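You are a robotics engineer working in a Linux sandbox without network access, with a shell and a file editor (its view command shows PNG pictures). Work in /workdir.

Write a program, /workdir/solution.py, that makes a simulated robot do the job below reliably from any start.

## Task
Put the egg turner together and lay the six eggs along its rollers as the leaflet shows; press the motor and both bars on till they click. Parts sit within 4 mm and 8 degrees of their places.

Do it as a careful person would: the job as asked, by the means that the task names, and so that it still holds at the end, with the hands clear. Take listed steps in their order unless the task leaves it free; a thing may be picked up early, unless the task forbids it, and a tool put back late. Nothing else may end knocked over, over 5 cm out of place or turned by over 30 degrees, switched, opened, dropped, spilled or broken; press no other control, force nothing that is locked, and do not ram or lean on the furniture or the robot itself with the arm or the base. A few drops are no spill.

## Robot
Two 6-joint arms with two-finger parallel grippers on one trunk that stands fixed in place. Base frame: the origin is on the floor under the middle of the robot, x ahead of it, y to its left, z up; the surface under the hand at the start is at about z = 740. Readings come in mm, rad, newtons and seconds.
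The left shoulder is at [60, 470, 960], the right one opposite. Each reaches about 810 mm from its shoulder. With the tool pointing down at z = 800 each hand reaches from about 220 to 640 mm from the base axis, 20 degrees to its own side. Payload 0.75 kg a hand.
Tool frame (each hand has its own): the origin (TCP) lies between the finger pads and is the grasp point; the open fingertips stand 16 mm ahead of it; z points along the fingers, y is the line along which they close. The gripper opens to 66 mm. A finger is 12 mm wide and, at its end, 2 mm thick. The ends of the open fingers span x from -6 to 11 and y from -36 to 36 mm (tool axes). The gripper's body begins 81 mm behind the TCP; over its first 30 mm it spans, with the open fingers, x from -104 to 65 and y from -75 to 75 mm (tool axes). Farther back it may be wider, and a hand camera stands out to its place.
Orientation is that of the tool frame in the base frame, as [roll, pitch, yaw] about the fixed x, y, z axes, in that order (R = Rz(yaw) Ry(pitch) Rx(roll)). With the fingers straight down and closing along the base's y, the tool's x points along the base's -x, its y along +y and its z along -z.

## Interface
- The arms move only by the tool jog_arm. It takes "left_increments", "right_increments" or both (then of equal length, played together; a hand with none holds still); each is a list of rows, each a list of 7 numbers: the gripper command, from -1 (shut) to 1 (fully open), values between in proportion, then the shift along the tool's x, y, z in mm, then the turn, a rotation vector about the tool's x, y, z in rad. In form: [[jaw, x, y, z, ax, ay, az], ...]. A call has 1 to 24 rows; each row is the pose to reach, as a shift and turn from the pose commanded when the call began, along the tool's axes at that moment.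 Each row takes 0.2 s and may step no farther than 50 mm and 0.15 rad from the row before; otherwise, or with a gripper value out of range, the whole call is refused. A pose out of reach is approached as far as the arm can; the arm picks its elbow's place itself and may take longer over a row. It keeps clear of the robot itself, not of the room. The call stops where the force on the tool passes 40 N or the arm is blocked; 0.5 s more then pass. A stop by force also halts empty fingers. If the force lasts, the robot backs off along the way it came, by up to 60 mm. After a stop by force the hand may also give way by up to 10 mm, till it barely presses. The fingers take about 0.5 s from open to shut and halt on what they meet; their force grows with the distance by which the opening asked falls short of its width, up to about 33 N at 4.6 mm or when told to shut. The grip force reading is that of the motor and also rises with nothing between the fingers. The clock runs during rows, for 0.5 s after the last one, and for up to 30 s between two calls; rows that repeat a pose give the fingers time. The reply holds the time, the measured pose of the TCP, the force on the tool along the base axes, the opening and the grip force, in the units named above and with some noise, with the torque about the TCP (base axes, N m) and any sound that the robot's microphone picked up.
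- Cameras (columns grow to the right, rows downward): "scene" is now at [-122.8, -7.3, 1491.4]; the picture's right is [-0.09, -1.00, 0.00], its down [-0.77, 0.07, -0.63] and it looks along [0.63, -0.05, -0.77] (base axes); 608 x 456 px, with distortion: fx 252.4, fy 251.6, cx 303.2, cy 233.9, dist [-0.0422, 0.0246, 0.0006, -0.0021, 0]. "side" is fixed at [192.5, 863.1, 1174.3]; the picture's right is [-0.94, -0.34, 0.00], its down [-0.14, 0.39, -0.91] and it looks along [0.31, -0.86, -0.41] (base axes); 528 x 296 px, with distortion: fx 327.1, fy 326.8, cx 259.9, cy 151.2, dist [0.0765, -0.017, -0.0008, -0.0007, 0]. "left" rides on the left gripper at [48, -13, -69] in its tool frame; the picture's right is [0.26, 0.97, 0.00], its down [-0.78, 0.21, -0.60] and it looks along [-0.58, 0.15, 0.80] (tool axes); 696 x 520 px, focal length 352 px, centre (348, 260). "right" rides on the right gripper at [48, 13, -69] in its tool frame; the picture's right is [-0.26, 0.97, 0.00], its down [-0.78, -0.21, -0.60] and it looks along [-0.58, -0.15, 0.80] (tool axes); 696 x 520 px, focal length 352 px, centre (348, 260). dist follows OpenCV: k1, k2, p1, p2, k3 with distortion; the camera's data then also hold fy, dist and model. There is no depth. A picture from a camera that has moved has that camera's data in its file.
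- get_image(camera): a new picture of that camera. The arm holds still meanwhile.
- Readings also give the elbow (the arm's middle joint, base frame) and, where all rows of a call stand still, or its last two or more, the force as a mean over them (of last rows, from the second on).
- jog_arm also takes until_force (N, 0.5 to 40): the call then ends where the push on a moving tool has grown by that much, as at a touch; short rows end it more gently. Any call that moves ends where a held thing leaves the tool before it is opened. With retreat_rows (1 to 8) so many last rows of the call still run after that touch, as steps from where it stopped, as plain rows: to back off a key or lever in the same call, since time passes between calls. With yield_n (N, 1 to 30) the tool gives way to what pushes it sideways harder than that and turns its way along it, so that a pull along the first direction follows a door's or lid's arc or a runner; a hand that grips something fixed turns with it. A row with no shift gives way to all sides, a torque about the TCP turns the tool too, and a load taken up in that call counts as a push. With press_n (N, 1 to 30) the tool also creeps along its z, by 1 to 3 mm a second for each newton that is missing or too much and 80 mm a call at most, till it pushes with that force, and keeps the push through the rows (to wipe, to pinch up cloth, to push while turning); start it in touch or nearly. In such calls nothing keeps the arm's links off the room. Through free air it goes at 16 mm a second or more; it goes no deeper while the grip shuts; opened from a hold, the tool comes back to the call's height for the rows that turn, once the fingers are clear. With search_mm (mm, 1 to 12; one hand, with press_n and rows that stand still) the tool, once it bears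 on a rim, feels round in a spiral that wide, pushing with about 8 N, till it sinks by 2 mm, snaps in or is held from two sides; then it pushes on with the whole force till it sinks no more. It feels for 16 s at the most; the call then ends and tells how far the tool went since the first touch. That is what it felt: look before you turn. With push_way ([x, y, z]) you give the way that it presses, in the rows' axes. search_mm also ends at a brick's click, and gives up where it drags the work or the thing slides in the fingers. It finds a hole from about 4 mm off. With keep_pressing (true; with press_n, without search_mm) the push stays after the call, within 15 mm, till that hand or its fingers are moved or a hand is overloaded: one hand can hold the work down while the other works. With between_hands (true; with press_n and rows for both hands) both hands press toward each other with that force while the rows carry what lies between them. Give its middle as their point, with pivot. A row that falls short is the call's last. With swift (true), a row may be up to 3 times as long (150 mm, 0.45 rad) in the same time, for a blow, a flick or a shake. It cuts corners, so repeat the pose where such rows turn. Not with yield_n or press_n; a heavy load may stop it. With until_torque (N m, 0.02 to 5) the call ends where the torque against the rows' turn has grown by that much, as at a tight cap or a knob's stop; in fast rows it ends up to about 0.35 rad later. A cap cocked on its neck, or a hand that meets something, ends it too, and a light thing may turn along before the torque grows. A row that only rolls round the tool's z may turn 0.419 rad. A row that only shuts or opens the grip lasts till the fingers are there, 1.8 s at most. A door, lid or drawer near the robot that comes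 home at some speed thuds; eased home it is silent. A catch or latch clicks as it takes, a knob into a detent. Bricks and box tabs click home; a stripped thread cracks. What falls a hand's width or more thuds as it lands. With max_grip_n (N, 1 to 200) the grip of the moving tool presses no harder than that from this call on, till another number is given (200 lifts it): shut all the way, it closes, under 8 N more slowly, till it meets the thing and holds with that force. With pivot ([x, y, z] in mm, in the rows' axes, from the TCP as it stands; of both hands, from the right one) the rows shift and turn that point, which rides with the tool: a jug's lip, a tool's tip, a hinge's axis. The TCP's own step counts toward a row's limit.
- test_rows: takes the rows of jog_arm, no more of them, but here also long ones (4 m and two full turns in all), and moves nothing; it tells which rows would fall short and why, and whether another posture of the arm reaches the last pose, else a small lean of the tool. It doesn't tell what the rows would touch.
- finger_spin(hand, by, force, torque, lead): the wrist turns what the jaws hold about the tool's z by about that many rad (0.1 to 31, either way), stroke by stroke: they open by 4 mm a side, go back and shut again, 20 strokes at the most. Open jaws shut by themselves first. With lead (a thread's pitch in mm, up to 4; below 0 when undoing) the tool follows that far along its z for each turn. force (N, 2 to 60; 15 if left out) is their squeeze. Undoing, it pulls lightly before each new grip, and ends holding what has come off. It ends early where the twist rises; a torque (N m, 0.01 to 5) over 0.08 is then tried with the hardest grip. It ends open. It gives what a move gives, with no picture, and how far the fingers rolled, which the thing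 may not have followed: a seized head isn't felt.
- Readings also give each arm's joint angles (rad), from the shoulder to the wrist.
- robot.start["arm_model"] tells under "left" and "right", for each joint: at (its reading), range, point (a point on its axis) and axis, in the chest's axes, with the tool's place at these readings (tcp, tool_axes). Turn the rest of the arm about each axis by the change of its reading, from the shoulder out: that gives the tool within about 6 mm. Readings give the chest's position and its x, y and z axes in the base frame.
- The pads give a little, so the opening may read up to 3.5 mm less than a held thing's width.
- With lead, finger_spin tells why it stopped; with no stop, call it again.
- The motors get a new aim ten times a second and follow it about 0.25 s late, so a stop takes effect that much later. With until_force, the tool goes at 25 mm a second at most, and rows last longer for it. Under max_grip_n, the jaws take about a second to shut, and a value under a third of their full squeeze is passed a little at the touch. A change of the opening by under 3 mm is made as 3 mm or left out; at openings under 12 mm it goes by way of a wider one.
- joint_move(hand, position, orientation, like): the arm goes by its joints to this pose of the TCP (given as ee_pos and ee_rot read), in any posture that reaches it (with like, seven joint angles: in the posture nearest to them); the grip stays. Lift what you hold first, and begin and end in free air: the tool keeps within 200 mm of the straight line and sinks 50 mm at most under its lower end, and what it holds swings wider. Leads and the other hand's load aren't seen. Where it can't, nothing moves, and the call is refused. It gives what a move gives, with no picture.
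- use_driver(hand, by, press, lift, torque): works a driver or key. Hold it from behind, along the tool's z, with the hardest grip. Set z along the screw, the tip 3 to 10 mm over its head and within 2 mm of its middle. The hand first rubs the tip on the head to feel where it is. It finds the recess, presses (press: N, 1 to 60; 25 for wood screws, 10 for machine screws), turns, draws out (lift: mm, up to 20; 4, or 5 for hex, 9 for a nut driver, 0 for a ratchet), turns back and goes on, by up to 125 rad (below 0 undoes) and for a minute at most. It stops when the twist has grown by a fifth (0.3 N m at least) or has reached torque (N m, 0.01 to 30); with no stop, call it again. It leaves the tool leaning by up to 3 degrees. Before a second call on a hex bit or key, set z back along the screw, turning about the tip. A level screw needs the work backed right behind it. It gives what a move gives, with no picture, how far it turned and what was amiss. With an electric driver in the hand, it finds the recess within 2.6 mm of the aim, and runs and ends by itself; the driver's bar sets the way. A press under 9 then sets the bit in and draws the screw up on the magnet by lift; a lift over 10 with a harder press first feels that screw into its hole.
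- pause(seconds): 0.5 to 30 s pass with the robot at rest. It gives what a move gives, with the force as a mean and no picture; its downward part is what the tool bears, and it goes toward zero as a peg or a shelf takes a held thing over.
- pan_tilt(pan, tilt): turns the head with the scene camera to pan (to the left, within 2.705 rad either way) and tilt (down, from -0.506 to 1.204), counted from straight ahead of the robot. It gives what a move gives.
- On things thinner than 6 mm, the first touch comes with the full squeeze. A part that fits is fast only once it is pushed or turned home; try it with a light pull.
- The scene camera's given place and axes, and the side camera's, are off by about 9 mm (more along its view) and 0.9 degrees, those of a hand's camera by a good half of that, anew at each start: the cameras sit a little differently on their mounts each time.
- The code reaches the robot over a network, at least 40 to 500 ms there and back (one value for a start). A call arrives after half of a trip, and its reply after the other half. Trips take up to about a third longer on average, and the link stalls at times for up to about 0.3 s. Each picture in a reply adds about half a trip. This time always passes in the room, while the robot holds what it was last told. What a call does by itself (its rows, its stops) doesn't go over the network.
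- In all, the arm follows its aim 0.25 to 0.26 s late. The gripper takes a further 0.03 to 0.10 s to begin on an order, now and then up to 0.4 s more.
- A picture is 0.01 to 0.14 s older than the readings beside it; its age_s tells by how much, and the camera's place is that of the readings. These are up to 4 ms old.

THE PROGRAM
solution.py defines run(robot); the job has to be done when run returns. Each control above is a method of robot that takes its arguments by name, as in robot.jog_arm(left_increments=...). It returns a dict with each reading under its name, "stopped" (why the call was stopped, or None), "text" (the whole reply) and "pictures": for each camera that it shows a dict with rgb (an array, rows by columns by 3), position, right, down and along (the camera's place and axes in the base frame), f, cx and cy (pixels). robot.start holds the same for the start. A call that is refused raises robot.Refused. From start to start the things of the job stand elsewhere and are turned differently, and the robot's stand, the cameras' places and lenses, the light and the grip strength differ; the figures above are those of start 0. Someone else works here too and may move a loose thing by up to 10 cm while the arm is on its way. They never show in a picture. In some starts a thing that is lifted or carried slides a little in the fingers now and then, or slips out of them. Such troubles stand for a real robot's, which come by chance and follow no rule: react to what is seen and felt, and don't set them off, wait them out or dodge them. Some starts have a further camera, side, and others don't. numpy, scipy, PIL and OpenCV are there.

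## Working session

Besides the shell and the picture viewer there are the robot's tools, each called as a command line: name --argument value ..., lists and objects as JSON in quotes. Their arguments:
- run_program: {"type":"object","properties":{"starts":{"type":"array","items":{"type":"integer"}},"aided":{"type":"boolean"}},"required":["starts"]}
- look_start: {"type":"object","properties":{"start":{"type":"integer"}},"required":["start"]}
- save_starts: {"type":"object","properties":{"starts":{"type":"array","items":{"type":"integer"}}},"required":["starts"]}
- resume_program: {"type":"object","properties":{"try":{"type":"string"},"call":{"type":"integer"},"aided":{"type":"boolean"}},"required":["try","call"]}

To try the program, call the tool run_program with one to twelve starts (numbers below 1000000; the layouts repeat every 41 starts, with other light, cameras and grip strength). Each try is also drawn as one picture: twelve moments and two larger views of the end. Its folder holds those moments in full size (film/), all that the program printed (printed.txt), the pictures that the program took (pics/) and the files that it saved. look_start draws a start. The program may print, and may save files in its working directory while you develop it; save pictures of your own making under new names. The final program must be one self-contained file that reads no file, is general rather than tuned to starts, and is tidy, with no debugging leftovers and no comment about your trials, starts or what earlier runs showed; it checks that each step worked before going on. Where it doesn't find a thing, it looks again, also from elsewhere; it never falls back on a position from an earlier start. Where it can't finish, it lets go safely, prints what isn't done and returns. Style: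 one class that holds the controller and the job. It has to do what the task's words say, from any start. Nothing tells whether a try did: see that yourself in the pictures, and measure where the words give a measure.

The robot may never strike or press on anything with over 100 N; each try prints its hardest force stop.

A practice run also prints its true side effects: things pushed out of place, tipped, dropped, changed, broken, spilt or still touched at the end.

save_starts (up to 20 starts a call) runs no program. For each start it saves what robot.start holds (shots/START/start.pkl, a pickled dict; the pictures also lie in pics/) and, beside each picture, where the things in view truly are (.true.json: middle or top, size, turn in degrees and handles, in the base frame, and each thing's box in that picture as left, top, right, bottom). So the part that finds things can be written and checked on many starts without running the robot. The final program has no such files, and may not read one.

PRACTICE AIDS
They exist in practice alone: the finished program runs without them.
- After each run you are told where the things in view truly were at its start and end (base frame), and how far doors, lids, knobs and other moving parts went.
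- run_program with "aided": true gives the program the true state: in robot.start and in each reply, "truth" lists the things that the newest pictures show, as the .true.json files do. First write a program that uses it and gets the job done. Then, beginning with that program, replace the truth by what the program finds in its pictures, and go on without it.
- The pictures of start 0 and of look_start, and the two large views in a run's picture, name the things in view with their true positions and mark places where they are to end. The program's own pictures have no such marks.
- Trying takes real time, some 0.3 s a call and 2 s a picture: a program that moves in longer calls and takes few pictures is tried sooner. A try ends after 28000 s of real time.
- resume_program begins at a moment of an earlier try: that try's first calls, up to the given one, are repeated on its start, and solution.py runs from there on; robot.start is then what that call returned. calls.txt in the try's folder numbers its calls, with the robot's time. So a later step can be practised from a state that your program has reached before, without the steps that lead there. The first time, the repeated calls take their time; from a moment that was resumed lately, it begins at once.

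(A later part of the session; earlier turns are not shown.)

```bash
cd /workdir && cat src/m_arm.py
```

```text
# ---------------------------------------------------------------- controller and job

def leaning(tilt, toward, heading):
    """Tool axes: fingers down with the camera's side toward heading, then tilted toward an azimuth."""
    return spin(np.array([np.sin(toward), -np.cos(toward), 0]) * tilt) @ spin(Z * heading) @ np.diag([1.0, -1, -1])


ATTITUDES = np.array([pose(axes=leaning(*np.radians(angles))) for angles in product(
    range(0, 46, 9), range(0, 360, 30), range(0, 360, 15)) if angles[0] or not angles[1]])
CLEAR_HEIGHT = TABLE + 125
MOST_STEPS, MOST_TROUBLES = 90, 8
STIFFNESS = np.array([300e3, 250e3, 250e3, 80e3, 80e3, 80e3])  # N mm a rad


def blind_spots(mount, opening):
    return rimmed(silhouette(fingers(round(opening)), inverse(mount), grow=4))


def sighting(view, target, found):
    """Where a camera saw the frame (target 0) or the racks (1), and how much that tells."""
    spread = np.linalg.inv(found.information) + np.diag([0.35] * 3 + [0.0015] * 3) ** 2
    return Record(hand=view.hand, read=view.read, target=target, at=inverse(view.camera) @ found.at,
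                  weight=np.linalg.cholesky(np.linalg.inv(spread)).T)


class Trouble(Exception):
    """A step did not work out."""


class Lost(Trouble):
    """Something has to be looked for anew."""


class EggTurner:
    def __init__(self, robot):
        self.robot = robot
        self.arms = {hand: Record(zero=np.zeros(6), base=np.zeros(3), mount=MOUNT[hand], sense=np.zeros(6), jaw=1.0,
                                  learned=np.zeros((2, 6)), held=None, command=None, astray=True, table=BROWN)
                     for hand in HANDS}
        self.frame, self.things, self.tall = None, [], PLATFORM
        self.sounds, self.doubts = "", []
        self.take_readings(robot.start)

    # ------------------------------------------------------------ moving

    def take_readings(self, reply):
        for hand, arm in self.arms.items():
            axes = Rotation.from_euler("xyz", reply[f"{hand}_ee_rot"]).as_matrix()
            arm.read = backward(hand, pose(reply[f"{hand}_ee_pos"], axes))
            arm.opening = reply[f"{hand}_grip_width"]
            arm.force = np.array(reply.get(f"{hand}_mean force", reply[f"{hand}_ft_force"]))

    def pose_for(self, hand, joints):
        """Where the tool truly is at these readings of the joints."""
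        return shifted(forward(hand, joints + self.arms[hand].zero), self.arms[hand].base)

    def joints_for(self, hand, tools):
        """What the joints read with the tool truly at a pose, or at each of several."""
        return backward(hand, pose(-self.arms[hand].base) @ tools) - self.arms[hand].zero

    def tool(self, hand):
        return self.pose_for(hand, self.arms[hand].read)

    def take_command(self, hand):
        """Make the commanded pose a known one by a short joint move in free air."""
        arm = self.arms[hand]
        joints = arm.read - np.eye(6)[1] * 0.04
        at = forward(hand, joints)
        self.take_readings(self.robot.joint_move(
            hand=hand, position=at[:3, 3].tolist(), orientation=Rotation.from_matrix(at[:3, :3]).as_euler("xyz").tolist(),
            like=np.insert(joints, 2, 0).tolist()))
        arm.command, arm.astray, arm.learned = joints, False, np.zeros((2, 6))

    def play(self, hand, commands, **options):
        """Send joint commands as rows of tool poses. Returns whether they all ran."""
        arm = self.arms[hand]
        rows = []
        for start, end in zip([arm.command, *commands], commands):
            end = np.clip(end, LOWEST, HIGHEST)
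            start = rows[-1] if rows else start
            step = jacobian(hand, (start + end) / 2) @ (end - start)
            count = int(max(np.linalg.norm(step[:3]) / 44, np.linalg.norm(step[3:]) / 0.135, np.abs(end - start).max() / 0.2))
            rows += list(np.linspace(start, end, count + 2)[1:])
        for batch in np.array_split(rows, (len(rows) + 23) // 24):
            back = inverse(forward(hand, arm.command))
            steps = [back @ forward(hand, joints) for joints in batch]
            increments = [[arm.jaw, *step[:3, 3].tolist(), *turn_of(step).tolist()] for step in steps]
            reply = self.robot.jog_arm(**{f"{hand}_increments": increments}, **options)
            self.take_readings(reply)
            self.sounds += reply["text"].lower()
            arm.command = batch[-1]
            if reply["stopped"] or "robot's body" in reply["text"]:
                arm.command, arm.astray = arm.read - lag(hand, arm.read, np.ones(6)), True
                return False
        return True

    def follow(self, hand, path, touch=False):
        """Follow joint angles, allowing for sag and friction, and learn from where the arm comes to rest."""
        arm = self.arms[hand]
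        last, commands = arm.read, []

        def command_for(joints):
            share = (arm.sense + 1) / 2
            return joints - lag(hand, joints, arm.sense) - share * arm.learned[1] - (1 - share) * arm.learned[0]

        arm.sense = arm.sense * [0, 1, 0, 0, 0, 0]
        sense = np.clip(arm.sense + (path[min(2, len(path) - 1)] - last) / SOFTNESS, -1, 1)
        if abs(sense[1] - arm.sense[1]) > 1:
            arm.sense = sense * [0, 1, 0, 0, 0, 0]
            commands.append(command_for(last))
        for joints in path:
            arm.sense = np.clip(arm.sense + (joints - last) / SOFTNESS, -1, 1)
            commands.append(command_for(joints))
            last = joints
        if not self.play(hand, commands + commands[-1:]):
            self.check_grip(hand)
            raise Trouble(f"the {hand} arm was stopped")
        if not touch:
            miss = np.clip(arm.read - last, -0.012, 0.012) * 0.35
            miss[1] *= abs(arm.sense[1]) > 0.9
            arm.learned = np.clip(arm.learned + miss * np.array([1 - arm.sense, 1 + arm.sense]) / 2, -0.02, 0.02)

    def glide(self, hand, target, speed=12.0, touch=False):
        """Move in a straight line, by at most speed mm a row, and slow down at the end."""
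        start = self.tool(hand)
        step = offset(start, target)
        length = max(np.linalg.norm(step[:3]), 150 * np.linalg.norm(step[3:]), 0.01)
        left = [0.0]
        while left[-1] + min(speed, 1.2 + 0.5 * left[-1]) < length:
            left.append(left[-1] + min(speed, 1.2 + 0.5 * left[-1]))
        path = self.joints_for(hand, np.array([nudged(start, step * (1 - rest / length)) for rest in left[::-1]]))
        if np.isnan(path).any():
            raise Trouble(f"the {hand} arm cannot reach that far")
        self.follow(hand, path, touch)

    def travel(self, hand, target):
        """Swing through free air to a pose, never sinking below the straight line."""
        arm = self.arms[hand]
        start, end = arm.read, self.joints_for(hand, target)
        count = int(np.abs(end - start) @ [14, 10, 8, 5, 5, 6]) + 3
        shares = np.linspace(0, 1, count + 1)[1:]
        shares = 0.4 * shares + 0.6 * (1 - np.cos(np.pi * shares)) / 2
        path = []
        for share, height in zip(shares, np.interp(shares, (0, 1), (self.tool(hand)[2, 3], target[2, 3]))):
            joints = start + (end - start) * share
            at = self.pose_for(hand, joints)
            raised = self.joints_for(hand, shifted(at, Z * max(height - at[2, 3], 0)))
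            path.append(joints if np.isnan(raised).any() else raised)
        arm.learned *= 0.8
        self.follow(hand, path)

    def rise(self, hand, height):
        """Lift straight up, drawing in toward the shoulder where the arm is too short for that."""
        now = self.tool(hand)
        if now[2, 3] < height - 5:
            self.glide(hand, self.above(hand, now, height), speed=20)

    def above(self, hand, at, height):
        at = shifted(at, Z * max(height - at[2, 3], 0))
        inward = unit((SHOULDER[hand] - at[:3, 3]) * [1, 1, 0])
        for _ in range(60):
            if self.joints_for(hand, at)[2] > 0.4:
                break
            at = shifted(at, inward * 3)
        return at

    def ground(self, *without):
        without = [*without, *(arm.held.thing for arm in self.arms.values() if arm.held)]
        return Ground(self.tall, [thing for thing in self.things if all(thing is not other for other in without)])

    def bulk(self, hand):
        """Points on the gripper and on what it holds, in the tool's axes."""
        arm = self.arms[hand]
        finger = np.r_[FINGER_END[::3], FINGER_REST] + Y * arm.opening / 2
        load = [apply(arm.held.at, arm.held.thing.kind.skin)] if arm.held else []
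        return np.concatenate([BODY, finger, finger * [1, -1, 1], *load])

    def swing(self, hand, target, height):
        """Go to a pose at no less than a height on the way, and over the top of all that is known."""
        arm = self.arms[hand]
        target = self.above(hand, target, 0)
        poses = np.array([self.pose_for(hand, joints) for joints in np.linspace(arm.read, self.joints_for(hand, target), 50)])
        height = max(height, (poses[:, 2, 3] + self.ground().lift(poses, self.bulk(hand), 8)).max() + 8)
        self.rise(hand, max(height, CLEAR_HEIGHT * arm.astray))
        if arm.astray:
            self.take_command(hand)
        self.travel(hand, self.above(hand, target, height))
        if target[2, 3] < height - 1:
            self.glide(hand, target, speed=20)

    def go(self, hand, target):
        self.park(HANDS[hand == "left"])
        self.swing(hand, target, CLEAR_HEIGHT * (np.linalg.norm((target - self.tool(hand))[:2, 3]) > 70))

    def park(self, hand):
        rest = pose((300, np.sign(SHOULDER[hand][1]) * 500, TABLE + 250), leaning(0, 0, np.pi))
        if np.linalg.norm(self.tool(hand)[:3, 3] - rest[:3, 3]) > 60:
            self.swing(hand, rest, CLEAR_HEIGHT)

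    def line_up(self, hand, target, points, tolerance):
        """Come down toward a pose in short stages, till points on the tool rest close enough to their plumb lines."""
        for attempt in range(10):
            height = (4.5, 3, 1.5, 0)[attempt % 4]
            if attempt and height == 4.5:
                self.glide(hand, shifted(target, Z * 10))
            self.glide(hand, shifted(target, Z * height))
            misses = (apply(self.tool(hand), points) - apply(target, points))[:, :2]
            if np.linalg.norm(misses, axis=1).max() < tolerance * (1 + attempt / 8):
                break

    def lower(self, hand, target):
        """Go straight down to a pose. Returns how far the tool stays above it."""
        self.glide(hand, target, speed=5, touch=True)
        if 0.7 < self.tool(hand)[2, 3] - target[2, 3] < 5:
            self.glide(hand, shifted(target, Z * (target[2, 3] - self.tool(hand)[2, 3])), touch=True)
        return self.tool(hand)[2, 3] - target[2, 3]

    def set_jaws(self, hand, opening, force=200):
        arm = self.arms[hand]
        arm.jaw = float(2 * min(opening, FULL_OPENING) / FULL_OPENING - 1)
        if not (self.play(hand, [arm.command], max_grip_n=force) or opening and self.play(hand, [arm.command] * 4)):
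            raise Trouble(f"the {hand} fingers were stopped")

    # ------------------------------------------------------------ looking

    def look(self, hand):
        arm = self.arms[hand]
        picture = self.robot.get_image(camera=hand)["pictures"][hand]
        axes = Rotation.from_matrix(np.c_[picture["right"], picture["down"], picture["along"]]).as_matrix()
        arm.read = backward(hand, pose(picture["position"], axes) @ inverse(MOUNT[hand]))
        view = make_view(picture["rgb"], self.tool(hand) @ arm.mount, blind_spots(arm.mount, arm.opening))
        view.hand, view.read, view.table = hand, arm.read, arm.table
        if arm.held:
            arm.held.thing.at = self.tool(hand) @ arm.held.at
        return view

    def vantage(self, hand, target, away, wish):
        """A tool pose near the wished attitude from which the target shows above the fingers."""
        spot = apply(self.arms[hand].mount, unit(np.array([0, -0.42, 1])) * away)
        tools = ATTITUDES.copy()
        tools[:, :3, 3] = target - ATTITUDES[:, :3, :3] @ spot
        tools[:, 2, 3] = np.maximum(tools[:, 2, 3], CLEAR_HEIGHT)
        cost = strain(hand, tools) + 3 * (3 - np.einsum("nij,ij->n", tools[:, :3, :3], wish))
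        if not np.isfinite(cost.min()):
            nearer = target + 20 * unit((SHOULDER[hand] - target) * [1, 1, 0])
            return self.vantage(hand, nearer, away, wish)
        return tools[cost.argmin()]

    # ------------------------------------------------------------ calibration

    def calibrate_mount(self, hand, views):
        """Find how the camera sits on the gripper from where it sees the open fingers."""
        model, found = fingers(round(self.arms[hand].opening)), []
        loose = (5, 5, 6, 0.006, 0.006, 0.006)
        for view in views:
            bare = make_view(view.rgb, MOUNT[hand], rimmed(np.zeros_like(view.blocked)))
            starts = [np.eye(4), *(pose(way * 7) for way in (X, -X, Z, -Z))] if not found else [found[-1].at]
            tries = [fit(model, start, [bare], loose, (40, 20, 10), colour="finger", prior=np.eye(4)).at
                     for start in starts] + starts
            best = max((fit(model, at, [bare], loose, (10, 5, 3), prior=np.eye(4)) for at in tries), key=lambda r: r.score)
            if best.score > 0.8:
                found.append(best)
        if found:
            self.arms[hand].mount = inverse(screw(np.median([offset(np.eye(4), r.at) for r in found], 0))) @ MOUNT[hand]
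        return bool(found)

    @staticmethod
    def find_frame(view, near=None):
        """Fit the frame to a picture from afar, starting at its yellow patch and at an earlier guess."""
        starts = [] if near is None else [near]
        for patch in blobs(view, "yellow", 6000)[:1]:
            corners = on_plane(view, cv2.convexHull(patch.astype(np.float32))[:, 0], TABLE + 15)
            starts.append(pose([*(corners.min(0) + corners.max(0))[:2] / 2, TABLE]))
        results = [Record(score=0, at=near)]
        for start in starts:
            rough = fit(FRAME, start, [view], (25, 25, 15, 0.1, 0.1, 0.1), (80, 60, 40, 20, 10), colour="yellow")
            results.append(fit(FRAME, rough.at, [view], (10, 10, 10, 0.05, 0.05, 0.05), (8, 4, 3)))
        return max(results, key=lambda r: r.score)

    def solve_arms(self, sightings):
        """Find the joints' zero errors, the arms' own places and those of frame and racks from all sightings of these."""
        def adopt(values):
            for arm, own in zip(self.arms.values(), values[:18].reshape(2, 9)):
                arm.zero, arm.base = own[:6], own[6:]
            return [pose((x, y, TABLE), spin(Z * yaw)) for x, y, yaw in values[18:].reshape(2, 3)]

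        def misses(values):
            targets, out = adopt(values), [(values - start) / doubt]
            for seen in sightings:
                camera = self.pose_for(seen.hand, seen.read) @ self.arms[seen.hand].mount
                out.append(seen.weight @ offset(targets[seen.target], camera @ seen.at))
            return np.concatenate(out)

        start = np.r_[np.zeros(18), np.tile([*self.frame[:2, 3], 0], 2)]
        doubt = np.r_[np.tile([0.05] * 6 + [6, 3, 2.5], 2), np.tile([200, 200, 0.03], 2)]
        guess = np.r_[np.ravel([(*arm.zero, *arm.base) for arm in self.arms.values()]), start[18:]]
        return adopt(least_squares(misses, guess, loss="soft_l1", x_scale="jac").x)

    def calibrate(self):
        """Let each hand look at the frame from several sides, and correct its readings by what it sees."""
        sightings, views = [], []
        for hand in HANDS:
            self.take_command(hand)
        for hand in HANDS[::-1]:
            side, first, known = np.sign(SHOULDER[hand][1]), len(views), len(sightings)
            for shift in (0, 150, -150):
                self.go(hand, self.vantage(hand, np.array([470, side * 40 + shift, TABLE]), 340, leaning(0, 0, side * 1.9)))
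                views.append(self.look(hand))
                if self.calibrate_mount(hand, views[first:]):
                    self.correct(views[-1:])
                found = self.find_frame(views[-1], self.frame)
                if found.at is not None:
                    self.frame = self.frame if sightings else pose((*found.at[:2, 3], TABLE))
                    break
            else:
                raise Trouble("the frame is not to be seen")
            stations = ((330, 0, 0, 110), (300, 20, -60, 180), (230, 20, 0, 45), (200, 25, -100, 120),
                        (210, 0, 0, 200), (190, 30, -20, 150), (280, 10, 0, 70), (260, 10, -60, 150))
            for away, tilt, toward, heading in stations:
                wish = leaning(*np.radians([tilt, side * toward, side * heading]))
                self.go(hand, self.vantage(hand, self.frame[:3, 3] + Y * side * (330 - away) / 3, away, wish))
                views.append(self.look(hand))
                found = self.find_frame(views[-1], self.frame)
                if found.score > 0.68:
                    sightings.append(sighting(views[-1], 0, found))
                    self.frame = self.solve_arms(sightings)[0]
                if len(sightings) == known + 5:
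                    break
            if len(sightings) < known + 3 or not self.calibrate_mount(hand, views[first:]):
                raise Trouble(f"the {hand} camera could not be calibrated")
            self.frame = self.solve_arms(sightings)[0]
        return views

    def correct(self, views):
        """Give earlier pictures the camera's place as it is now known."""
        for view in views:
            mount = self.arms[view.hand].mount
            view.camera = self.pose_for(view.hand, view.read) @ mount
            view.blocked = blind_spots(mount, FULL_OPENING)

    def set_up(self):
        """Calibrate on the frame and then on the racks too, which lie to both sides, and map what stands on the table."""
        close, wide = self.calibrate(), self.overview()
        frame = thing_of(FRAME_KIND, self.frame)
        holders = search(HOLDERS_KIND, 1, wide, [frame], np.ones(CELLS.shape[:2], bool))
        if not holders:
            raise Trouble("the racks are not to be seen")
        fixtures = [frame, *holders]
        for reaches in ((12, 6, 3, 3), (5, 3, 3)):
            self.correct(close + wide)
            sightings = []
            for view, (target, thing) in product(close + wide, enumerate(fixtures)):
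                found = fit(thing.kind.model, thing.at, [view], (8, 8, 8, 0.02, 0.02, 0.02), reaches)
                found = fit(thing.kind.model, found.at, [view], (30, 30, 30, 0.1, 0.1, 0.1), (3, 3))
                if found.score > 0.68 and found.count > 200:
                    sightings.append(sighting(view, target, found))
            frame.at, holders[0].at = self.solve_arms(sightings)
        self.correct(wide)
        self.frame, self.things = frame.at, fixtures
        self.tall = np.maximum(PLATFORM, tall_things(wide, self.frame[0, 3] + 170))
        self.find_parts(wide)
```

```bash
cd /workdir && cat src/n_job.py src/z_run.py devhook.py build.py
```

```text
    # ------------------------------------------------------------ keeping track of things

    def parts(self, own):
        return [thing for thing in self.things if thing.kind is own]

    def others(self, thing):
        return near([other for other in self.things if other is not thing], thing.kind, thing.at)

    def forget(self, thing):
        self.things = [other for other in self.things if other is not thing]

    def set_frame(self, at):
        """Move the frame, and all that is seated in it."""
        frame = self.things[0]
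        change = at @ inverse(frame.at)
        for thing in self.things:
            if thing.seat is not None:
                thing.at = change @ thing.at
        frame.at = self.frame = at

    def see_frame(self, view, slack=5):
        """Refit the frame. Returns False only where enough of it should show and it is not there."""
        level = pose(self.frame[:3, 3], along(self.frame[:3, 0] * [1, 1, 0]))
        result = refit(FRAME_KIND, level, [view], self.others(self.things[0]), slack, (0.003, 0.003, slack / 300))
        if result.score > 0.7 and result.count > 60:
            self.set_frame(result.at)
        return result.score > 0.6 or result.count < 60

    def see_part(self, thing, views, slack):
        """Refit a part. Its depth and tilt in a picture are least certain, so prefer a pose in which it would rest."""
        own, others = thing.kind, self.others(thing)
        free = refit_part(own, thing.at, views, others, slack)
        if free.score < 0.6 or free.count < 20:
            return False
        at = upturned(own, free.at)
        ray = views[-1].camera[:3, 3] - at[:3, 3]
        for rest in self.resting(thing, at):
            start = pose(at[:3, 3] + ray * (rest[2, 3] - at[2, 3]) / max(ray[2], 50), rest[:3, :3])
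            result = fit(own.model, start, views, (3, 3, 0.1, 0.003, 0.003, 0.1), (5, 3, 3), others)
            if result.score > free.score - 0.07:
                at = upturned(own, result.at)
                break
        thing.at, thing.seat = at, seat_of(own, at, self.frame)
        return True

    def resting(self, thing, at):
        """The poses near a given one in which a part would be borne by a seat, or by what is under it."""
        own, poses = thing.kind, []
        tilts = [at] if own is EGG else [settled(own, at), at]
        for seat in own.seats:
            if np.linalg.norm((self.frame @ seat - at)[:3, 3]) < 9:
                poses += [shifted(tilts[0], Z * (self.frame @ seat - at)[2, 3])]
        ground = self.ground(thing)
        for tilt in tilts:
            shaken = np.array([shifted(tilt, (x, y, 0)) for x, y in product((-2, -1, 0, 1, 2), repeat=2)])
            rise = ground.lift(shaken, own.skin, 0).min()
            if abs(rise) < 7:
                poses.append(shifted(tilt, Z * rise))
        return poses

    def recognise(self, thing, view):
        """Make sure, from close by, which way round a part lies."""
        own, middle = thing.kind, apply(thing.at, thing.kind.middle)
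        guesses = [thing.at, pose(middle) @ HALF_TURN @ pose(-middle) @ thing.at]
        if len(lying(own)) < 30:
            ground, poses = self.ground(thing), np.array([shifted(at, middle * [1, 1, 0]) for at in lying(own)])
            guesses += [shifted(at, Z * rise) for at, rise in zip(poses, ground.lift(poses, own.skin, 0)) if rise < 15]
        others = self.others(thing)
        rival, known = identify(own, guesses, [view], others), refit_part(own, thing.at, [view], others, 6)
        if rival.score > max(merit(own, known) + 0.03, 0.6):
            thing.at = upturned(own, rival.at)
        return self.see_part(thing, [view], 6)

    def see_around(self, thing, view):
        """Bring what lies round a part up to date."""
        def within(other, reach):
            points = apply(inverse(other.at) @ thing.at, thing.kind.skin[::9])
            return distance(other.kind.model.solids, points, reach).min() < reach

        if within(self.things[0], 50):
            self.see_frame(view)
        for other in self.things[2:]:
            if other is not thing and other.seat is None and within(other, 35):
                self.see_part(other, [view], 4)

    def see_held(self, hand, view):
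        """Refit what a hand holds; it can slide between the pads and turn about their closing line."""
        held, tool = self.arms[hand].held, self.tool(hand)
        own, pad = held.thing.kind, pose(PAD - Z * 4)
        result = refit(own, held.thing.at, [view], (), (3, 0.5, 2), (0.01, 0.01, 0.01), tool[:3, :3])
        slides = [(0, 0, 0)] if result.score > 0.8 else product((-6, 0, 6), (0, 6), (-0.3, -0.15, 0, 0.15, 0.3))
        for x, z, turn in slides:
            start = tool @ pad @ screw(np.array([x, 0, z, 0, turn, 0])) @ inverse(pad) @ held.at
            other = fit(own.model, start, [view], (4, 0.5, 4, 0.02, 0.1, 0.02), (16, 8, 4, 3), axes=tool[:3, :3])
            if other.count >= 20 and other.score > result.score + (0.2 if own is EGG else 0.06):
                result = other
        if result.score > 0.55:
            held.thing.at, held.at = result.at, inverse(tool) @ result.at

    def see_pitch(self, hand, thing, view):
        """Take a second look at an egg, across its length, to tell how it is pitched."""
        across = np.arctan2(thing.at[1, 0], thing.at[0, 0]) + np.pi / 2
        tools = [self.vantage(hand, thing.at[:3, 3], 190, leaning(0.5, toward, toward + np.pi + aside))
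                 for toward in (across, across + np.pi) for aside in (-1.2, 0, 1.2)]

        def shown(tool):
            rays = [unit(thing.at[:3, 3] - camera[:3, 3]) for camera in (view.camera, tool @ self.arms[hand].mount)]
            return abs(np.cross(*rays) @ thing.at[:3, 0]) - 0.1 * strain(hand, tool)

        self.go(hand, max(tools, key=shown))
        thing.at = true_axis(thing.kind, thing.at, [view, self.look(hand)], self.others(thing))

    def inspect(self):
        """Look at the frame from both sides and check all that has been laid into it and is not yet held in."""
        closed = any(thing.seat is not None for thing in self.parts(GEAR_BAR))
        laid = [thing for thing in self.things if thing.seat is not None and not thing.pressed
                and not (closed and (thing.kind is IDLER or thing.kind is ROLLER))]
        views, doubted = [], laid
        for hand in HANDS:
            side = np.sign(SHOULDER[hand][1])
            self.set_jaws(hand, FULL_OPENING)
            self.go(hand, self.vantage(hand, apply(self.frame, Z * 30), 270, leaning(0.35, -side * 1.5, side * 1.6)))
            views.append(self.look(hand))
            if not self.see_frame(views[-1], 12):
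                return False
            views[-1].frame = self.frame
            for thing in doubted:
                before = thing.at, thing.seat
                if self.see_part(thing, views[-1:], 3) and thing.seat is not None:
                    doubted = [other for other in doubted if other is not thing]
                elif hand == HANDS[0]:
                    thing.at, thing.seat = before
        for thing in doubted:
            thing.seat = None
        views[0].camera = self.frame @ inverse(views[0].frame) @ views[0].camera
        for thing in laid:
            if thing.kind is EGG and thing.seat is not None:
                thing.at = true_axis(EGG, thing.at, views, self.others(thing))
                thing.seat = seat_of(EGG, thing.at, self.frame)
        return True

    def overview(self):
        """Pictures that look down on the whole table."""
        views = []
        spots = [self.frame[:3, 3] + [35, 120 * k, 0] for k in range(-4, 6)]
        for hand, arm in self.arms.items():
            side = np.sign(SHOULDER[hand][1])
            self.set_jaws(hand, FULL_OPENING)
            for spot in sorted((spot for spot in spots if side * spot[1] > -70), key=lambda spot: side * spot[1]):
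                self.go(hand, self.vantage(hand, spot, 370, leaning(0.25, side * np.pi / 2, side * np.pi / 2)))
                views.append(self.look(hand))
                views[-1].table = table_colour(views[-1])
            arm.table = np.median([view.table for view in views if view.hand == hand], 0)
        return views

    def allowed(self):
        """The places on the table where a part may lie."""
        x, y = self.things[1].at[:2, 3]
        return (self.tall == 0) & (CELLS[..., 0] > x - 240) & (np.abs(CELLS[..., 1] - y) < 680)

    def find_parts(self, views):
        """Find every part that is not yet seated."""
        self.things = self.things[:2] + [thing for thing in self.things[2:] if thing.seat is not None]
        for own in (GEAR_BAR, FRONT_BAR, ROLLER, EGG, IDLER, MOTOR, THERMOMETER):
            if len(self.parts(own)) < len(own.seats):
                self.things += search(own, len(own.seats) - len(self.parts(own)), views, self.things, self.allowed())

    def survey(self):
        """Find everything anew that may have moved."""
        if not self.inspect():
            for found in search(FRAME_KIND, 1, self.overview(), [], self.allowed()):
                self.set_frame(found.at)
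            if not self.inspect():
                raise Lost("the frame is not to be seen")
        self.find_parts(self.overview())

    # ------------------------------------------------------------ taking and setting down

    def draw_up(self, hand, by):
        now = self.tool(hand)
        self.glide(hand, self.above(hand, now, now[2, 3] + by), speed=8)

    def pick(self, move):
        """Take a part. Returns False where a close look shows that the move has to be planned anew."""
        hand, thing, own, arm = move.hand, move.thing, move.thing.kind, self.arms[move.hand]
        self.set_jaws(hand, FULL_OPENING)
        hover = move.pick.tool @ pose(Z * -55)
        self.go(hand, shifted(hover, Z * max(headroom(self.ground(), hover[None], FULL_OPENING, 8, 8)[0] + 20, 0)))
        views, seat, planned = [self.look(hand)], thing.seat, move.pick.tool
        self.see_around(thing, views[0])
        if not self.recognise(thing, views[0]):
            raise Lost(f"the {own.name} is not where it was")
        if own is EGG:
            self.see_pitch(hand, thing, views[0])
            thing.seat = seat_of(own, thing.at, self.frame)
        move = best_move(thing, move.goal, self.ground(thing), [hand])
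        if move.cost > FEASIBLE or thing.seat not in (None, seat):
            return False
        thing.tried[move.grasp] += 1
        grip = inverse(thing.at) @ move.pick.tool
        clear = max(headroom(self.ground(), move.pick.tool[None], gap, 4, 4)[0] for gap in (0, 20, 40))
        self.swing(hand, shifted(move.pick.tool, Z * (clear + 9)), 0)
        views.append(self.look(hand))
        before = thing.at
        if not self.see_part(thing, views[int(np.linalg.norm(offset(planned, move.pick.tool)[3:]) > 0.5):], 2):
            raise Lost(f"the {own.name} is not where it was")
        tool = nudged(before, misfit(own, before, thing.at)) @ grip
        self.set_jaws(hand, move.pick.opening)
        for _ in range(2):
            self.line_up(hand, shifted(tool, Z * clear), PAD[None], 1.0)
            if self.lower(hand, tool) < 3:
                break
        else:
            raise Trouble(f"the fingers met something beside the {own.name}")
        miss = offset(np.eye(4), inverse(tool) @ self.tool(hand)) * [1, 0, 1, 0, 1, 0]
        self.set_jaws(hand, 0, own.force)
        if not -4.5 < arm.opening - own.grasps[move.grasp].width < 2.5:
            self.set_jaws(hand, move.pick.opening)
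            raise Trouble(f"the {own.name} is not in the fingers")
        arm.held = Record(thing=thing, at=inverse(grip @ screw(miss)), width=arm.opening, origin=thing.at)
        thing.seat = None
        self.draw_up(hand, own.engage + 15)
        return True

    def way_down(self, hand, goal):
        """How to have the tool so that what it holds is at a goal."""
        held = self.arms[hand].held
        own, grasp = held.thing.kind, Record(at=inverse(held.at), width=held.width)
        way = approaches(own, goal, hand, self.ground(), [grasp], (own.least_drop, own.most_drop))[0]
        if way.cost > FEASIBLE:
            raise Trouble(f"the {own.name} cannot be set down as it is held")
        return way

    def take_aim(self, hand, at_frame):
        """Check on what a hand holds, and on the frame if that is where it goes."""
        self.check_grip(hand)
        view = self.look(hand)
        self.see_held(hand, view)
        if at_frame and not (self.see_frame(view) or self.see_frame(view, 15)):
            raise Lost("the frame is not where it was")

    def check_grip(self, hand):
        arm = self.arms[hand]
        if arm.held and arm.opening < arm.held.width / 2:
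            thing, arm.held = arm.held.thing, None
            self.forget(thing)
            raise Lost(f"the {thing.kind.name} slipped out of the fingers")

    def place(self, hand, goal):
        """Set down what a hand holds. Where it lands on a rim, lift it, look, and try a little to the side."""
        arm = self.arms[hand]
        thing, own = arm.held.thing, arm.held.thing.kind
        at_frame, spot = seat_of(own, goal, self.frame) is not None, inverse(self.frame) @ goal
        self.go(hand, shifted(self.way_down(hand, goal).tool, Z * (own.engage + 35)))
        self.take_aim(hand, at_frame)
        for aside in ((0, 0), (0, 0), (0, 1.2), (0, -1.2), (1.2, 0), (-1.2, 0), (0, 2.2), (0, -2.2)):
            way = self.way_down(hand, self.frame @ spot)
            spot = inverse(self.frame) @ way.tool @ arm.held.at
            self.swing(hand, shifted(way.tool, Z * (own.engage + 9)), 0)
            self.take_aim(hand, at_frame)
            tool = self.frame @ shifted(spot, (*aside, 0)) @ inverse(arm.held.at)
            self.line_up(hand, shifted(tool, Z * (own.engage + 1)), apply(arm.held.at, own.skin), 0.7)
            self.sounds = ""
            if self.lower(hand, shifted(tool, Z * way.lift)) < (own.leeway if at_frame else 8):
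                break
            self.glide(hand, shifted(tool, Z * (own.engage + 9)), speed=8)
        else:
            raise Trouble(f"the {own.name} does not go into its place")
        self.check_grip(hand)
        self.set_jaws(hand, way.opening)
        arm.held, thing.at = None, upturned(own, self.frame @ spot)
        thing.pressed = own.clicks and at_frame and self.clicked()
        self.draw_up(hand, 60 - way.lift)
        self.set_jaws(hand, FULL_OPENING)
        view = self.look(hand)
        if at_frame:
            self.see_frame(view)
        if not (self.see_part(thing, [view], 4) and (thing.seat is not None) == at_frame or self.recognise(thing, view)):
            raise Lost(f"the {own.name} did not stay where it was put")

    def put_aside(self, hand):
        """Set down what a hand holds on a free spot, or else where it came from."""
        held = self.arms[hand].held
        own, ground = held.thing.kind, self.ground()
        grasp = Record(at=inverse(held.at), width=held.width)
        self.place(hand, min([*free_spots(own, ground, self.things[1].at), held.origin], key=lambda goal: approaches(
            own, goal, hand, ground, [grasp], (own.least_drop, own.most_drop))[0].cost + 3 * (goal is held.origin)))

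    def clicked(self):
        return "snap" in self.sounds or "click" in self.sounds

    def push_down(self, thing, point):
        """Push on a point of a part with the shut fingertips, harder and harder. Returns whether it clicked."""
        spot = apply(thing.at, point)
        tools = ATTITUDES.copy()
        tools[:, :3, 3] = spot - tools[:, :3, :3] @ PAD
        blocked = 10 * np.maximum(headroom(self.ground(), tools, 0, 2, 8) - 4, 0)
        costs = [wobble(hand, tools) + (np.arccos(-tools[:, 2, 2]) / 0.4) ** 2 + blocked for hand in HANDS]
        side, k = np.unravel_index(np.argmin(costs), np.shape(costs))
        hand, arm = HANDS[side], self.arms[HANDS[side]]
        self.set_jaws(hand, FULL_OPENING)
        self.go(hand, shifted(tools[k], Z * 35))
        view = self.look(hand)
        if not self.see_frame(view):
            raise Lost("the frame is not where it was")
        tool = shifted(tools[k], apply(thing.at, point) - spot)
        self.set_jaws(hand, 0)
        self.line_up(hand, shifted(tool, Z * 4), PAD[None], 1.5)
        self.sounds = ""
        self.lower(hand, tool)
        start, rates = arm.command, jacobian(hand, arm.read + arm.zero)[2]
        for force in range(4, 45, 4):
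            if self.clicked() or not self.play(hand, [start - rates * force / STIFFNESS] * 2):
                break
        if not arm.astray:
            self.play(hand, [start])
        self.draw_up(hand, 50)
        return self.clicked()

    def press(self, thing):
        """Press a part home: in its middle, and if it does not click there, toward its ends too."""
        half, top = thing.kind.model.corners[:, 1:].max(0)
        if not any(self.push_down(thing, np.array([0, share * half, top])) for share in (0, 0.6, -0.6)):
            if not self.inspect() or thing.seat is None:
                raise Lost(f"the {thing.kind.name} has left its place")
            self.doubts.append(f"the {thing.kind.name} is in its place and was pressed hard, but no click was heard")
        thing.pressed = True

    # ------------------------------------------------------------ the job

    def undone(self):
        """The kinds of part that are not all in place, in the leaflet's order."""
        return [own for own in KINDS if len(own.seats) > len(
            {thing.seat for thing in self.parts(own) if thing.seat is not None and (thing.pressed or not own.clicks)})]

    def advance(self, own):
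        """Do the next thing for a kind of part, and check the frame once the kind is complete."""
        proud = [thing for thing in self.parts(own) if own.clicks and thing.seat is not None]
        if proud:
            self.press(proud[0])
        else:
            move = plan(own, self.things, self.frame, self.things[1].at, self.tall)
            if move is None:
                raise Lost(f"no {own.name} is seen that can be reached")
            if self.pick(move):
                self.place(move.hand, move.goal)
        if all(own is not other for other in self.undone()) and not self.inspect():
            raise Lost("the frame is not where it was")

    def free_hands(self):
        """Get both hands clear of the work and empty."""
        for hand, arm in self.arms.items():
            if arm.astray or arm.held:
                self.rise(hand, CLEAR_HEIGHT)
            self.check_grip(hand)
            if arm.held:
                self.put_aside(hand)

    def work(self):
        lost, troubles = False, 0
        for _ in range(MOST_STEPS):
            try:
                if not self.things:
                    self.set_up()
                self.free_hands()
                if lost:
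                    self.survey()
                    lost = False
                if not self.undone():
                    break
                self.advance(self.undone()[0])
            except (Trouble, self.robot.Refused) as trouble:
                print(f"Trouble: {trouble}")
                lost, troubles = lost or isinstance(trouble, Lost), troubles + 1
                if troubles > MOST_TROUBLES:
                    break
        for hand in HANDS:
            self.park(hand)
        for doubt in self.doubts:
            print(f"Not sure: {doubt}")
        print("Not done: " + ", ".join(own.name for own in self.undone()) if self.undone() else "Done.")


def run(robot):
    EggTurner(robot).work()
# ---- dev hook
import re, os, pickle, time, traceback, copy
np.set_printoptions(precision=1, suppress=True, linewidth=200)
_ALL = {k.name: k for k in (*KINDS, FRAME_KIND, HOLDERS_KIND)}
_L = dict(calls=0, views=[], fits=[], t=0, log=open('log.txt', 'w'), depth=0)
def _log(*a): print('  ' * _L['depth'] + ' '.join(map(str, a)), file=_L['log'], flush=True)
class _Robot:
    def __init__(s, r): s.r = r; s.start = r.start; s.Refused = r.Refused
    def __getattr__(s, n):
        f = getattr(s.r, n)
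        def g(**k):
            _L['calls'] += 1
            rep = f(**k); _L['t'] = rep.get('t', _L['t']); _L['truth'] = rep.get('truth') or _L.get('truth')
            if n != 'get_image':
                h = 'left' if 'left_increments' in k or k.get('hand') == 'left' else 'right'
                lines = [l for l in rep['text'].split('\n') if not re.match(r'(t:|(left|right)(_| joints allow)|chest|head|stopped)', l)]
                _log('#%d' % _L['calls'], n, h[0], len(k.get(h + '_increments', ())), 'F', np.array(rep.get(h + '_mean force', rep[h + '_ft_force'])), 'w', rep[h + '_grip_width'], rep[h + '_grasp_force'], (rep['stopped'] or '')[:110], ' | '.join(lines)[:200])
            return rep
        return g
def _things(e): return [dict(kind=t.kind.name, **{k: copy.deepcopy(v) for k, v in vars(t).items() if k not in ('kind', 'drawn')}) for t in e.things]
def _dump(e, name):
    st = {k: v for k, v in vars(e).items() if k not in ('robot', 'things', 'arms') and not callable(v)}
    pickle.dump(dict(st=st, things=_things(e), arms={h: {k: v for k, v in vars(a).items() if k != 'held'} for h, a in e.arms.items()}, calls=_L['calls']), open(name, 'wb'))
def _restore(e, name):
    d = pickle.load(open(name, 'rb')); vars(e).update(d['st']); _L['calls'] = d['calls']
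    e.things = []
    for t in d['things']:
        n = thing_of(_ALL[t['kind']], t['at']); vars(n).update({k: v for k, v in t.items() if k != 'kind' and not (k == 'tried' and len(v) != len(n.tried))}); e.things.append(n)
    for h, a in d['arms'].items(): vars(e.arms[h]).update(a)
def _short(x):
    if isinstance(x, np.ndarray) and x.shape == (4, 4): return '<%s t%d>' % (x[:3, 3], np.degrees(np.arccos(np.clip(-x[2, 2], -1, 1))))
    if isinstance(x, np.ndarray): return str(x) if x.size < 8 else 'arr'
    if isinstance(x, Record):
        if hasattr(x, 'grasp'): return 'move(%s %s %s g%d c%.1f pick%.1f o%.0f place%.1f l%.1f)' % (x.hand, _short(x.thing), x.goal[:3, 3], x.grasp, x.cost, x.pick.cost, x.pick.opening, x.place.cost, x.place.lift)
        if hasattr(x, 'kind'): return '%s%s' % (x.kind.name, x.at[:3, 3])
        if hasattr(x, 'rgb'): return 'V%d' % x.n
        if hasattr(x, 'name'): return x.name
        if hasattr(x, 'tool'): return 'way(%s c%.1f o%.0f l%.1f)' % (_short(x.tool), x.cost, x.opening, x.lift)
        return 'rec'
    if isinstance(x, (list, tuple)): return '[' + ','.join(map(_short, x)) + ']'
    return '%.2f' % x if isinstance(x, float) else str(x)
def _trace(name):
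    f = getattr(EggTurner, name)
    def g(s, *a, **k):
        _log(name, *map(_short, a), '(t=%.0f)' % _L['t'] if _L['depth'] < 2 else '')
        _L['depth'] += 1
        try:
            r = f(s, *a, **k)
            if name in ('glide', 'travel'): d = offset(a[1], s.tool(a[0])); _log('miss', d[:3], d[3:] * 1000)
            elif r is not None: _log('->', _short(r))
            return r
        except Trouble as t:
            _log('!!', t); raise
        finally: _L['depth'] -= 1
    setattr(EggTurner, name, g)
for _n, _f in list(vars(EggTurner).items()):
    if callable(_f) and not isinstance(_f, staticmethod) and _n not in ('__init__', 'take_readings', 'tool', 'play', 'follow', 'ground', 'bulk', 'others', 'look', 'vantage', 'solve_arms', 'calibrate_mount', 'park', 'rise', 'set_frame', 'swing', 'go', 'parts', 'undone', 'clicked', 'check_grip', 'free_hands', 'draw_up', 'take_aim', 'forget', 'way_down', 'work', 'advance', 'resting', 'pose_for', 'joints_for', 'above', 'correct', 'allowed'): _trace(_n)
_look = EggTurner.look
def _look2(s, hand):
    v = _look(s, hand); v.n = len(_L['views']); a = s.arms[hand]
    _L['views'].append(dict(hand=hand, camera=v.camera, mount=a.mount, opening=a.opening, rgb=cv2.imencode('.png', v.rgb)[1], things=_things(s), read=v.read, call=_L['calls'], held=a.held and a.held.thing.kind.name, table=a.table, truth=_L.get('truth')))
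    _log('look V%d' % v.n); return v
EggTurner.look = _look2
_refit = refit
def refit(own, at, views, others, *a, **k):
    r = _refit(own, at, views, others, *a, **k); d = offset(at, r.at)
    names = {id(x.model): n for n, x in _ALL.items()}
    _L['fits'].append(dict(kind=own.name, start=at, at=r.at, views=[v.n for v in views], score=r.score, count=r.count, args=a, others=[(names[id(m)], p) for m, p in others]))
    _log('refit F%d' % (len(_L['fits']) - 1), own.name, 'V%d' % views[-1].n, 's%.2f n%d' % (r.score, r.count), d[:3], np.degrees(d[3:])); return r
refit.__wrapped__ = _refit
_axis = true_axis
def true_axis(own, at, views, others):
    r = _axis(own, at, views, others); _log('AXIS', r[:3, 3], 'down %.0f -> %.0f' % tuple(-np.degrees(np.arcsin([at[2, 0], r[2, 0]]))), 'yaw %.0f' % np.degrees(np.arctan2(r[1, 0], r[0, 0])), _tr(own, r)); return r
def _tr(own, at):
    key = {'egg': 'pullet', 'wide bar': 'wide', 'narrow bar': 'narrow'}.get(own.name, own.name)
    ts = [t for t in _L.get('truth') or [] if key in t['name']]
    if not ts: return ''
    t = min(ts, key=lambda t: np.linalg.norm(t['centre'] - at[:3, 3]))
    h = t['foot_top_z'][1] - t['foot_top_z'][0]; c = abs(np.cos(np.radians(t['tilt']))); s = np.sqrt(1 - c * c)
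    p = np.linspace(0, min(s, .7), 300); H = 39.4 * (c + np.sqrt(np.maximum(s * s - p * p, 0))) + 53 * p
    return 'TRUE %s yaw %d tilt %d' % ([int(x) for x in t['centre']], t['yaw'], t['tilt']) + (' pitch %.0f' % np.degrees(np.arcsin(p[np.argmin(abs(H[:np.argmax(H) + 1] - h))])) if own is EGG else '')
_see = EggTurner.see_part
def _see2(s, thing, views, slack):
    r = _see(s, thing, views, slack); _log('SEEN', r, _short(thing), 'x', thing.at[:3, 0].round(2).tolist(), 'seat', thing.seat, _tr(thing.kind, thing.at)); return r
EggTurner.see_part = _see2
_plan = plan
def plan(own, things, *a):
    e = _L['e']; _dump(e, 'state%d.pkl' % _L['calls'])
    m = _plan(own, things, *a); _log('PLAN at call', _L['calls'], own.name, _short(m)); return m
_sa = EggTurner.solve_arms
def _sa2(s, sg):
    r = _sa(s, sg)
    if len(sg) > 10: _log('SOLVE', len(sg), r[0][:3, 3], r[1][:3, 3], [(a.zero * 1000, a.base) for a in s.arms.values()], 'res', np.median([np.linalg.norm(x.weight @ offset(r[x.target], s.pose_for(x.hand, x.read) @ s.arms[x.hand].mount @ x.at)) for x in sg]).round(1))
    return r
EggTurner.solve_arms = _sa2
def run(robot):
    e = _L['e'] = EggTurner(_Robot(robot)); t0 = time.process_time()
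    try:
        if os.path.exists('/workdir/resume.txt'):
            _restore(e, open('/workdir/resume.txt').read().strip())
        e.work()
    except Exception:
        _log(traceback.format_exc()); print(traceback.format_exc()[-250:])
    finally:
        print('calls', _L['calls'], 'views', len(_L['views']), 't', _L['t'], 'cpu %.0f' % (time.process_time() - t0))
        pickle.dump(dict(views=_L['views'], fits=_L['fits'], things=_things(e)), open('data.pkl', 'wb'))
import glob,sys
def text(): return ''.join(open(f).read() for f in sorted(glob.glob('/workdir/src/*.py')))
open('/workdir/lib.py','w').write(text())
if len(sys.argv)>1:
    t=text()
    if sys.argv[1]=='dev': t+='\n\n'+open('/workdir/devhook.py').read()
    for f in sys.argv[2:]: t+='\n\n'+open(f).read()
    open('/workdir/solution.py','w').write(t)
```

```bash
cd /workdir && ls && cat sm.py lg.sh st.py rv.py ov.py | head -150; python sm.py 028
```

```text
__pycache__
ba1.py
ba3.pkl
build.py
cal1.pkl
cal1.py
cal2.py
cal3.py
ck.py
cs.py
devhook.py
devlib.py
dt.py
dv.py
ed.py
eg.py
exp1.py
exp2.py
fing0.py
fing1.pkl
fing1.py
fing2.pkl
fing2.py
fing3.pkl
fing3.py
fm.py
fr1.pkl
fr1.py
fr2.pkl
fr2.py
fr2b.pkl
fr3.py
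fr4.pkl
fr4.py
gb.py
geo.py
js1.py
js2.py
js3.py
js4.py
js5.py
kin.py
ld.py
lf.py
lg.sh
lib.py
mont.py
old
or2.py
or3.py
ortho.py
ov.py
pics
plot.py
pm1.py
pm2.py
pm3.py
pr.py
pt.py
runs
rv.py
s1.pkl
s2.pkl
shots
show.py
sm.py
solution.py
src
st.py
start0
t1.py
tf.py
tp.py
truth.py
v
x_probe.py
x_short.py
# sm.py RUNPREFIX : one-screen summary of runs
import sys,glob,re,pickle,numpy as np
for d in sorted(glob.glob(f'/workdir/runs/{sys.argv[1]}*'),key=lambda d:int(d.split('start')[1])):
    L=open(d+'/log.txt').read().split('\n');out=[];last=''
    for l in L:
        l=l.strip()
        m=re.match(r'PLAN at call (\d+) ([a-z ]+) (None|move\((\w)\w+ .* c([\d.]+) pick)',l)
        if m: out.append(f' {m[1]}:{m[2][:2]}'+(f'{m[4].upper()}{float(m[5]):.0f}' if m[4] else '-NONE'));last=''
        elif l.startswith('-> ') and prev_lower and re.match(r'-> -?[\d.]+$',l):
            if float(l[3:])>3: out.append('^%.0f'%float(l[3:]))
        elif l.startswith('push_down'): out.append('P')
        elif 'heard' in l and l.startswith('#'): out.append('<'+re.search(r'heard:? *([^|]{0,25})',l)[1].strip()+'>')
        elif l.startswith('!!') and l!=last: out.append(' ['+l[3:]+']');last=l
        elif l.startswith('Traceback'): out.append(' CRASH')
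        if l.startswith('lower'): prev_lower=True
        elif l.startswith('->') or l.startswith('PLAN') or l.startswith('set_up'): prev_lower=False
    print(d.split('/')[-1],''.join(out))
#!/bin/bash
# lg.sh run [from-plan-call [to-plan-call]] : compact log
f=runs/$1/log.txt
if [ -n "$2" ]; then sed -n "/PLAN at call $2 /,/PLAN at call ${3:-xx} /p" $f; else cat $f; fi | sed 's/^ *//' | awk -v Q="$Q" '
/^#/ { if ($0 ~ /(stop|heard|left the|block|short|hand)/ || J) print; next}
/^set_jaws/ {J=0; if ($3=="0") J=1; next}
/^(glide|travel)/ {J=0; g=$1; next}
/^miss/ {if (Q=="") printf "%s %s; ", substr(g,1,1), $0; next}
/^(see_|-> True|look|pick |place |recognise|take_command)/ {J=0; next}
/^!!/ {if (last==$0) next; last=$0}
/^line_up/ {if (Q!="") next}
/^lower/ {printf "lower "; next}
/^refit/ {if (Q=="2") next}
{J=0; print}' | sed 's/miss //g; s/  */ /g; s/\[ /[/g; s/^refit //' | cut -c1-${W:-230}
import sys,pickle,numpy as np
from lib import *
np.set_printoptions(precision=1,suppress=True,linewidth=200)
ALL={k.name:k for k in (*KINDS,FRAME_KIND,HOLDERS_KIND)}
def state(run,call):
    d=pickle.load(open(f'/workdir/runs/{run}/state{call}.pkl','rb'))
    things=[]
    for t in d['things']:
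        n=thing_of(ALL[t['kind']],t['at']); vars(n).update({k:v for k,v in t.items() if k!='kind' and not (k=='tried' and len(v)!=len(n.tried))}); things.append(n)
    return Record(things=things,**d['st'],arms=d['arms'])
if __name__=='__main__':
    s=state(*sys.argv[1:3])
    for t in s.things: print(t.kind.name,t.at[:3,3],t.at[:3,0].round(2).tolist(),t.seat,t.pressed)
    print('tall',s.tall.max(), (s.tall>0).sum())
from dv import *
from ld import show,gam
import sys
ALL={k.name:k for k in (*KINDS,FRAME_KIND,HOLDERS_KIND)}
def load(run):
    D=pickle.load(open(f'runs/{run}/data.pkl','rb'));return D
def view(D,n):
    d=D['views'][n]
    if 'v' not in d:
        d['v']=make_view(cv2.imdecode(d['rgb'],1),d['camera'],blind_spots(d['mount'],d['opening']));d['v'].hand=d['hand'];d['v'].n=n;d['v'].table=d.get('table',BROWN)
    return d['v']
def fitim(D,k,s=None,crop=400,at=None):
    f=D['fits'][k];v=view(D,f['views'][-1]);own=ALL[f['kind']];at=f['at'] if at is None else at
    size=np.linalg.norm(own.model.corners-own.middle,axis=1).max()*2.4*352/np.linalg.norm(v.camera[:3,3]-at[:3,3])
    s=s or float(np.clip(crop/size,crop/520,3))
    return label(draw(v,[(own.model,at)],s,.7,crop,[(ALL[n].model,p) for n,p in f['others']]),'F%d V%d %.2f'%(k,f['views'][-1],f['score']))
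if __name__=='__main__':
    D=load(sys.argv[1]);ims=[]
    for a in sys.argv[2:]:
        if a[0]=='V': ims.append(label(gam(view(D,int(a[1:])).rgb),a))
        else: ims.append(fitim(D,int(a[1:])))
    show(ims,'a',2 if any(a[0]=='V' for a in sys.argv[2:]) else 4)
from rv import *
# ov.py RUN V.. : overlay of frame + all things on views, large
D=load(sys.argv[1]);ims=[]
for a in sys.argv[2:]:
    n=int(a);v=view(D,n)
    fs=[f for f in D['fits'] if f['views'][-1]==n]
    items=[(ALL[f['kind']].model,f['at']) for f in fs if f['count']>0]
    ims.append(label(draw(v,items,1.3,.7,None,[(ALL[k].model,p) for f in fs[-1:] for k,p in f['others']]),'V%d'%n))
show(ims,'a',2)
028_start3  62:idL3 89:idL7 [the idler gear did not stay where it was put] 156:idR1 182:idL38^5^5 [the fingers met something beside the idler gear] 202:idL22 230:idR2 277:roR3 303:roR8 325:roL4 357:roL2 387:roL1 429:moR8 455:moR0P<snap> 509:idR5 [the idler gear is not in the fingers] 521:idR3 525:id-NONE 569:id-NONE 611:id-NONE 653:id-NONE 695:id-NONE 737:id-NONE
028_start4  64:idL3 93:idL9 122:idR1 154:idR27 174:idR18 222:roR3 254:roR8 279:roL4 308:roL2 337:roL1 376:idR6 395:moR0P<snap> 451:idR1^4^4 [the fingers met something beside the idler gear] 465:wiR1 493:wiR1^14^14^13^13^13^13^12^13 [the wide bar does not go into its place] 586:wiR1^11^11^10^10^11^11^11P<snap> 694:naL2^8^9^9^11^12^12P<snap> 807:thR3 850:egR1 879:egR0 910:egR0 940:egR1 969:egR2 1005:eg-NONE 1048:eg-NONE 1090:eg-NONE 1132:eg-NONE 1174:eg-NONE 1216:eg-NONE 1258:eg-NONE
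028_start5  64:idL5^8^8^3 108:idL2 135:idL3 178:roL2 [the roller slipped out of the fingers] 235:roL2 264:roL1 293:roL1 319:roL0 356:mo-NONE 398:moR2P<snap> 460:idL4^5 499:idL4 534:wiR3P^3<snap> 596:naL0^12^12^12^12^13^12P<snap> 700:thR8 732:thL2 [the thermometer is not where it was] 785:thL2<thud, thud> [the thermometer slipped out of the fingers] 843:th-NONE 885:th-NONE 927:th-NONE 969:th-NONE 1011:th-NONE
028_start6  65:idR3 92:idL8^6 [the idler gear did not stay where it was put] 163:idL10 195:idR1 225:id-NONE 269:idR6 308:roR3 333:roR8 355:roL4 386:roL2 415:roL1 453:moR0P<snap> 504:wiR1P<snap> 557:naL1^9^10^9^9^9^10^9^11 [the narrow bar does not go into its place] 649:naL2^14^15^16^16^16^17^14^16 [the narrow bar does not go into its place] 753:naR2 784:naR0^10^7^8^7^9^5^9^5 [the narrow bar does not go into its place] 871:naR0^4 895:naR0^12^11^12^12^12^11^11^11 [the narrow bar does not go into its place] 987:naR0^12^12^13^13^14^13^13^13 [the narrow bar does not go into its place] 1072:naR0P<snap> 1121:thR3^9 1164:egR1 1197:egR0 1231:egR1 1259:egR3 1293:egR0 1326:egR3
028_start7  62:idL2 89:idL4 118:idL4 159:roL1 188:roL0 216:roL0 242:roL0 277:mo-NONE 319:mo-NONE 361:mo-NONE 403:mo-NONE 445:mo-NONE 487:mo-NONE 529:id-NONE 571:id-NONE 613:id-NONE
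028_start8  62:idL4 93:idL9 122:idR1 153:idL10 188:idR1 231:roR3^5^5^5 277:roR8 302:roL4^8 340:roL2 [the roller slipped out of the fingers] 395:roL2 423:roL1 463:moR0P<snap> 521:idR5 [the idler gear is not in the fingers] 535:idR2 559:idR2 [the idler gear is not in the fingers] 571:idR2 589:wiR1 614:wiR1P<snap> 644:naL2^11^9^8^9^9^9^8^8 [the narrow bar does not go into its place] 751:naL1^8^8P<snap> 830:thR4 874:egR1 910:egR1 944:egR0 974:egR1 1004:egR1 1033:egR6
028_start9  65:idL4 95:idL6 120:idL4 155:roL3 [the roller slipped out of the fingers] 215:roL3 244:roL1 270:roL1 295:roL0 331:moR0P<snap> 381:wiR1^10^10^10^9^10^10^10P<snap> 484:na-NONE 529:na-NONE 574:na-NONE 619:na-NONE 664:na-NONE 709:na-NONE 754:na-NONE 799:na-NONE
028_start10 
```

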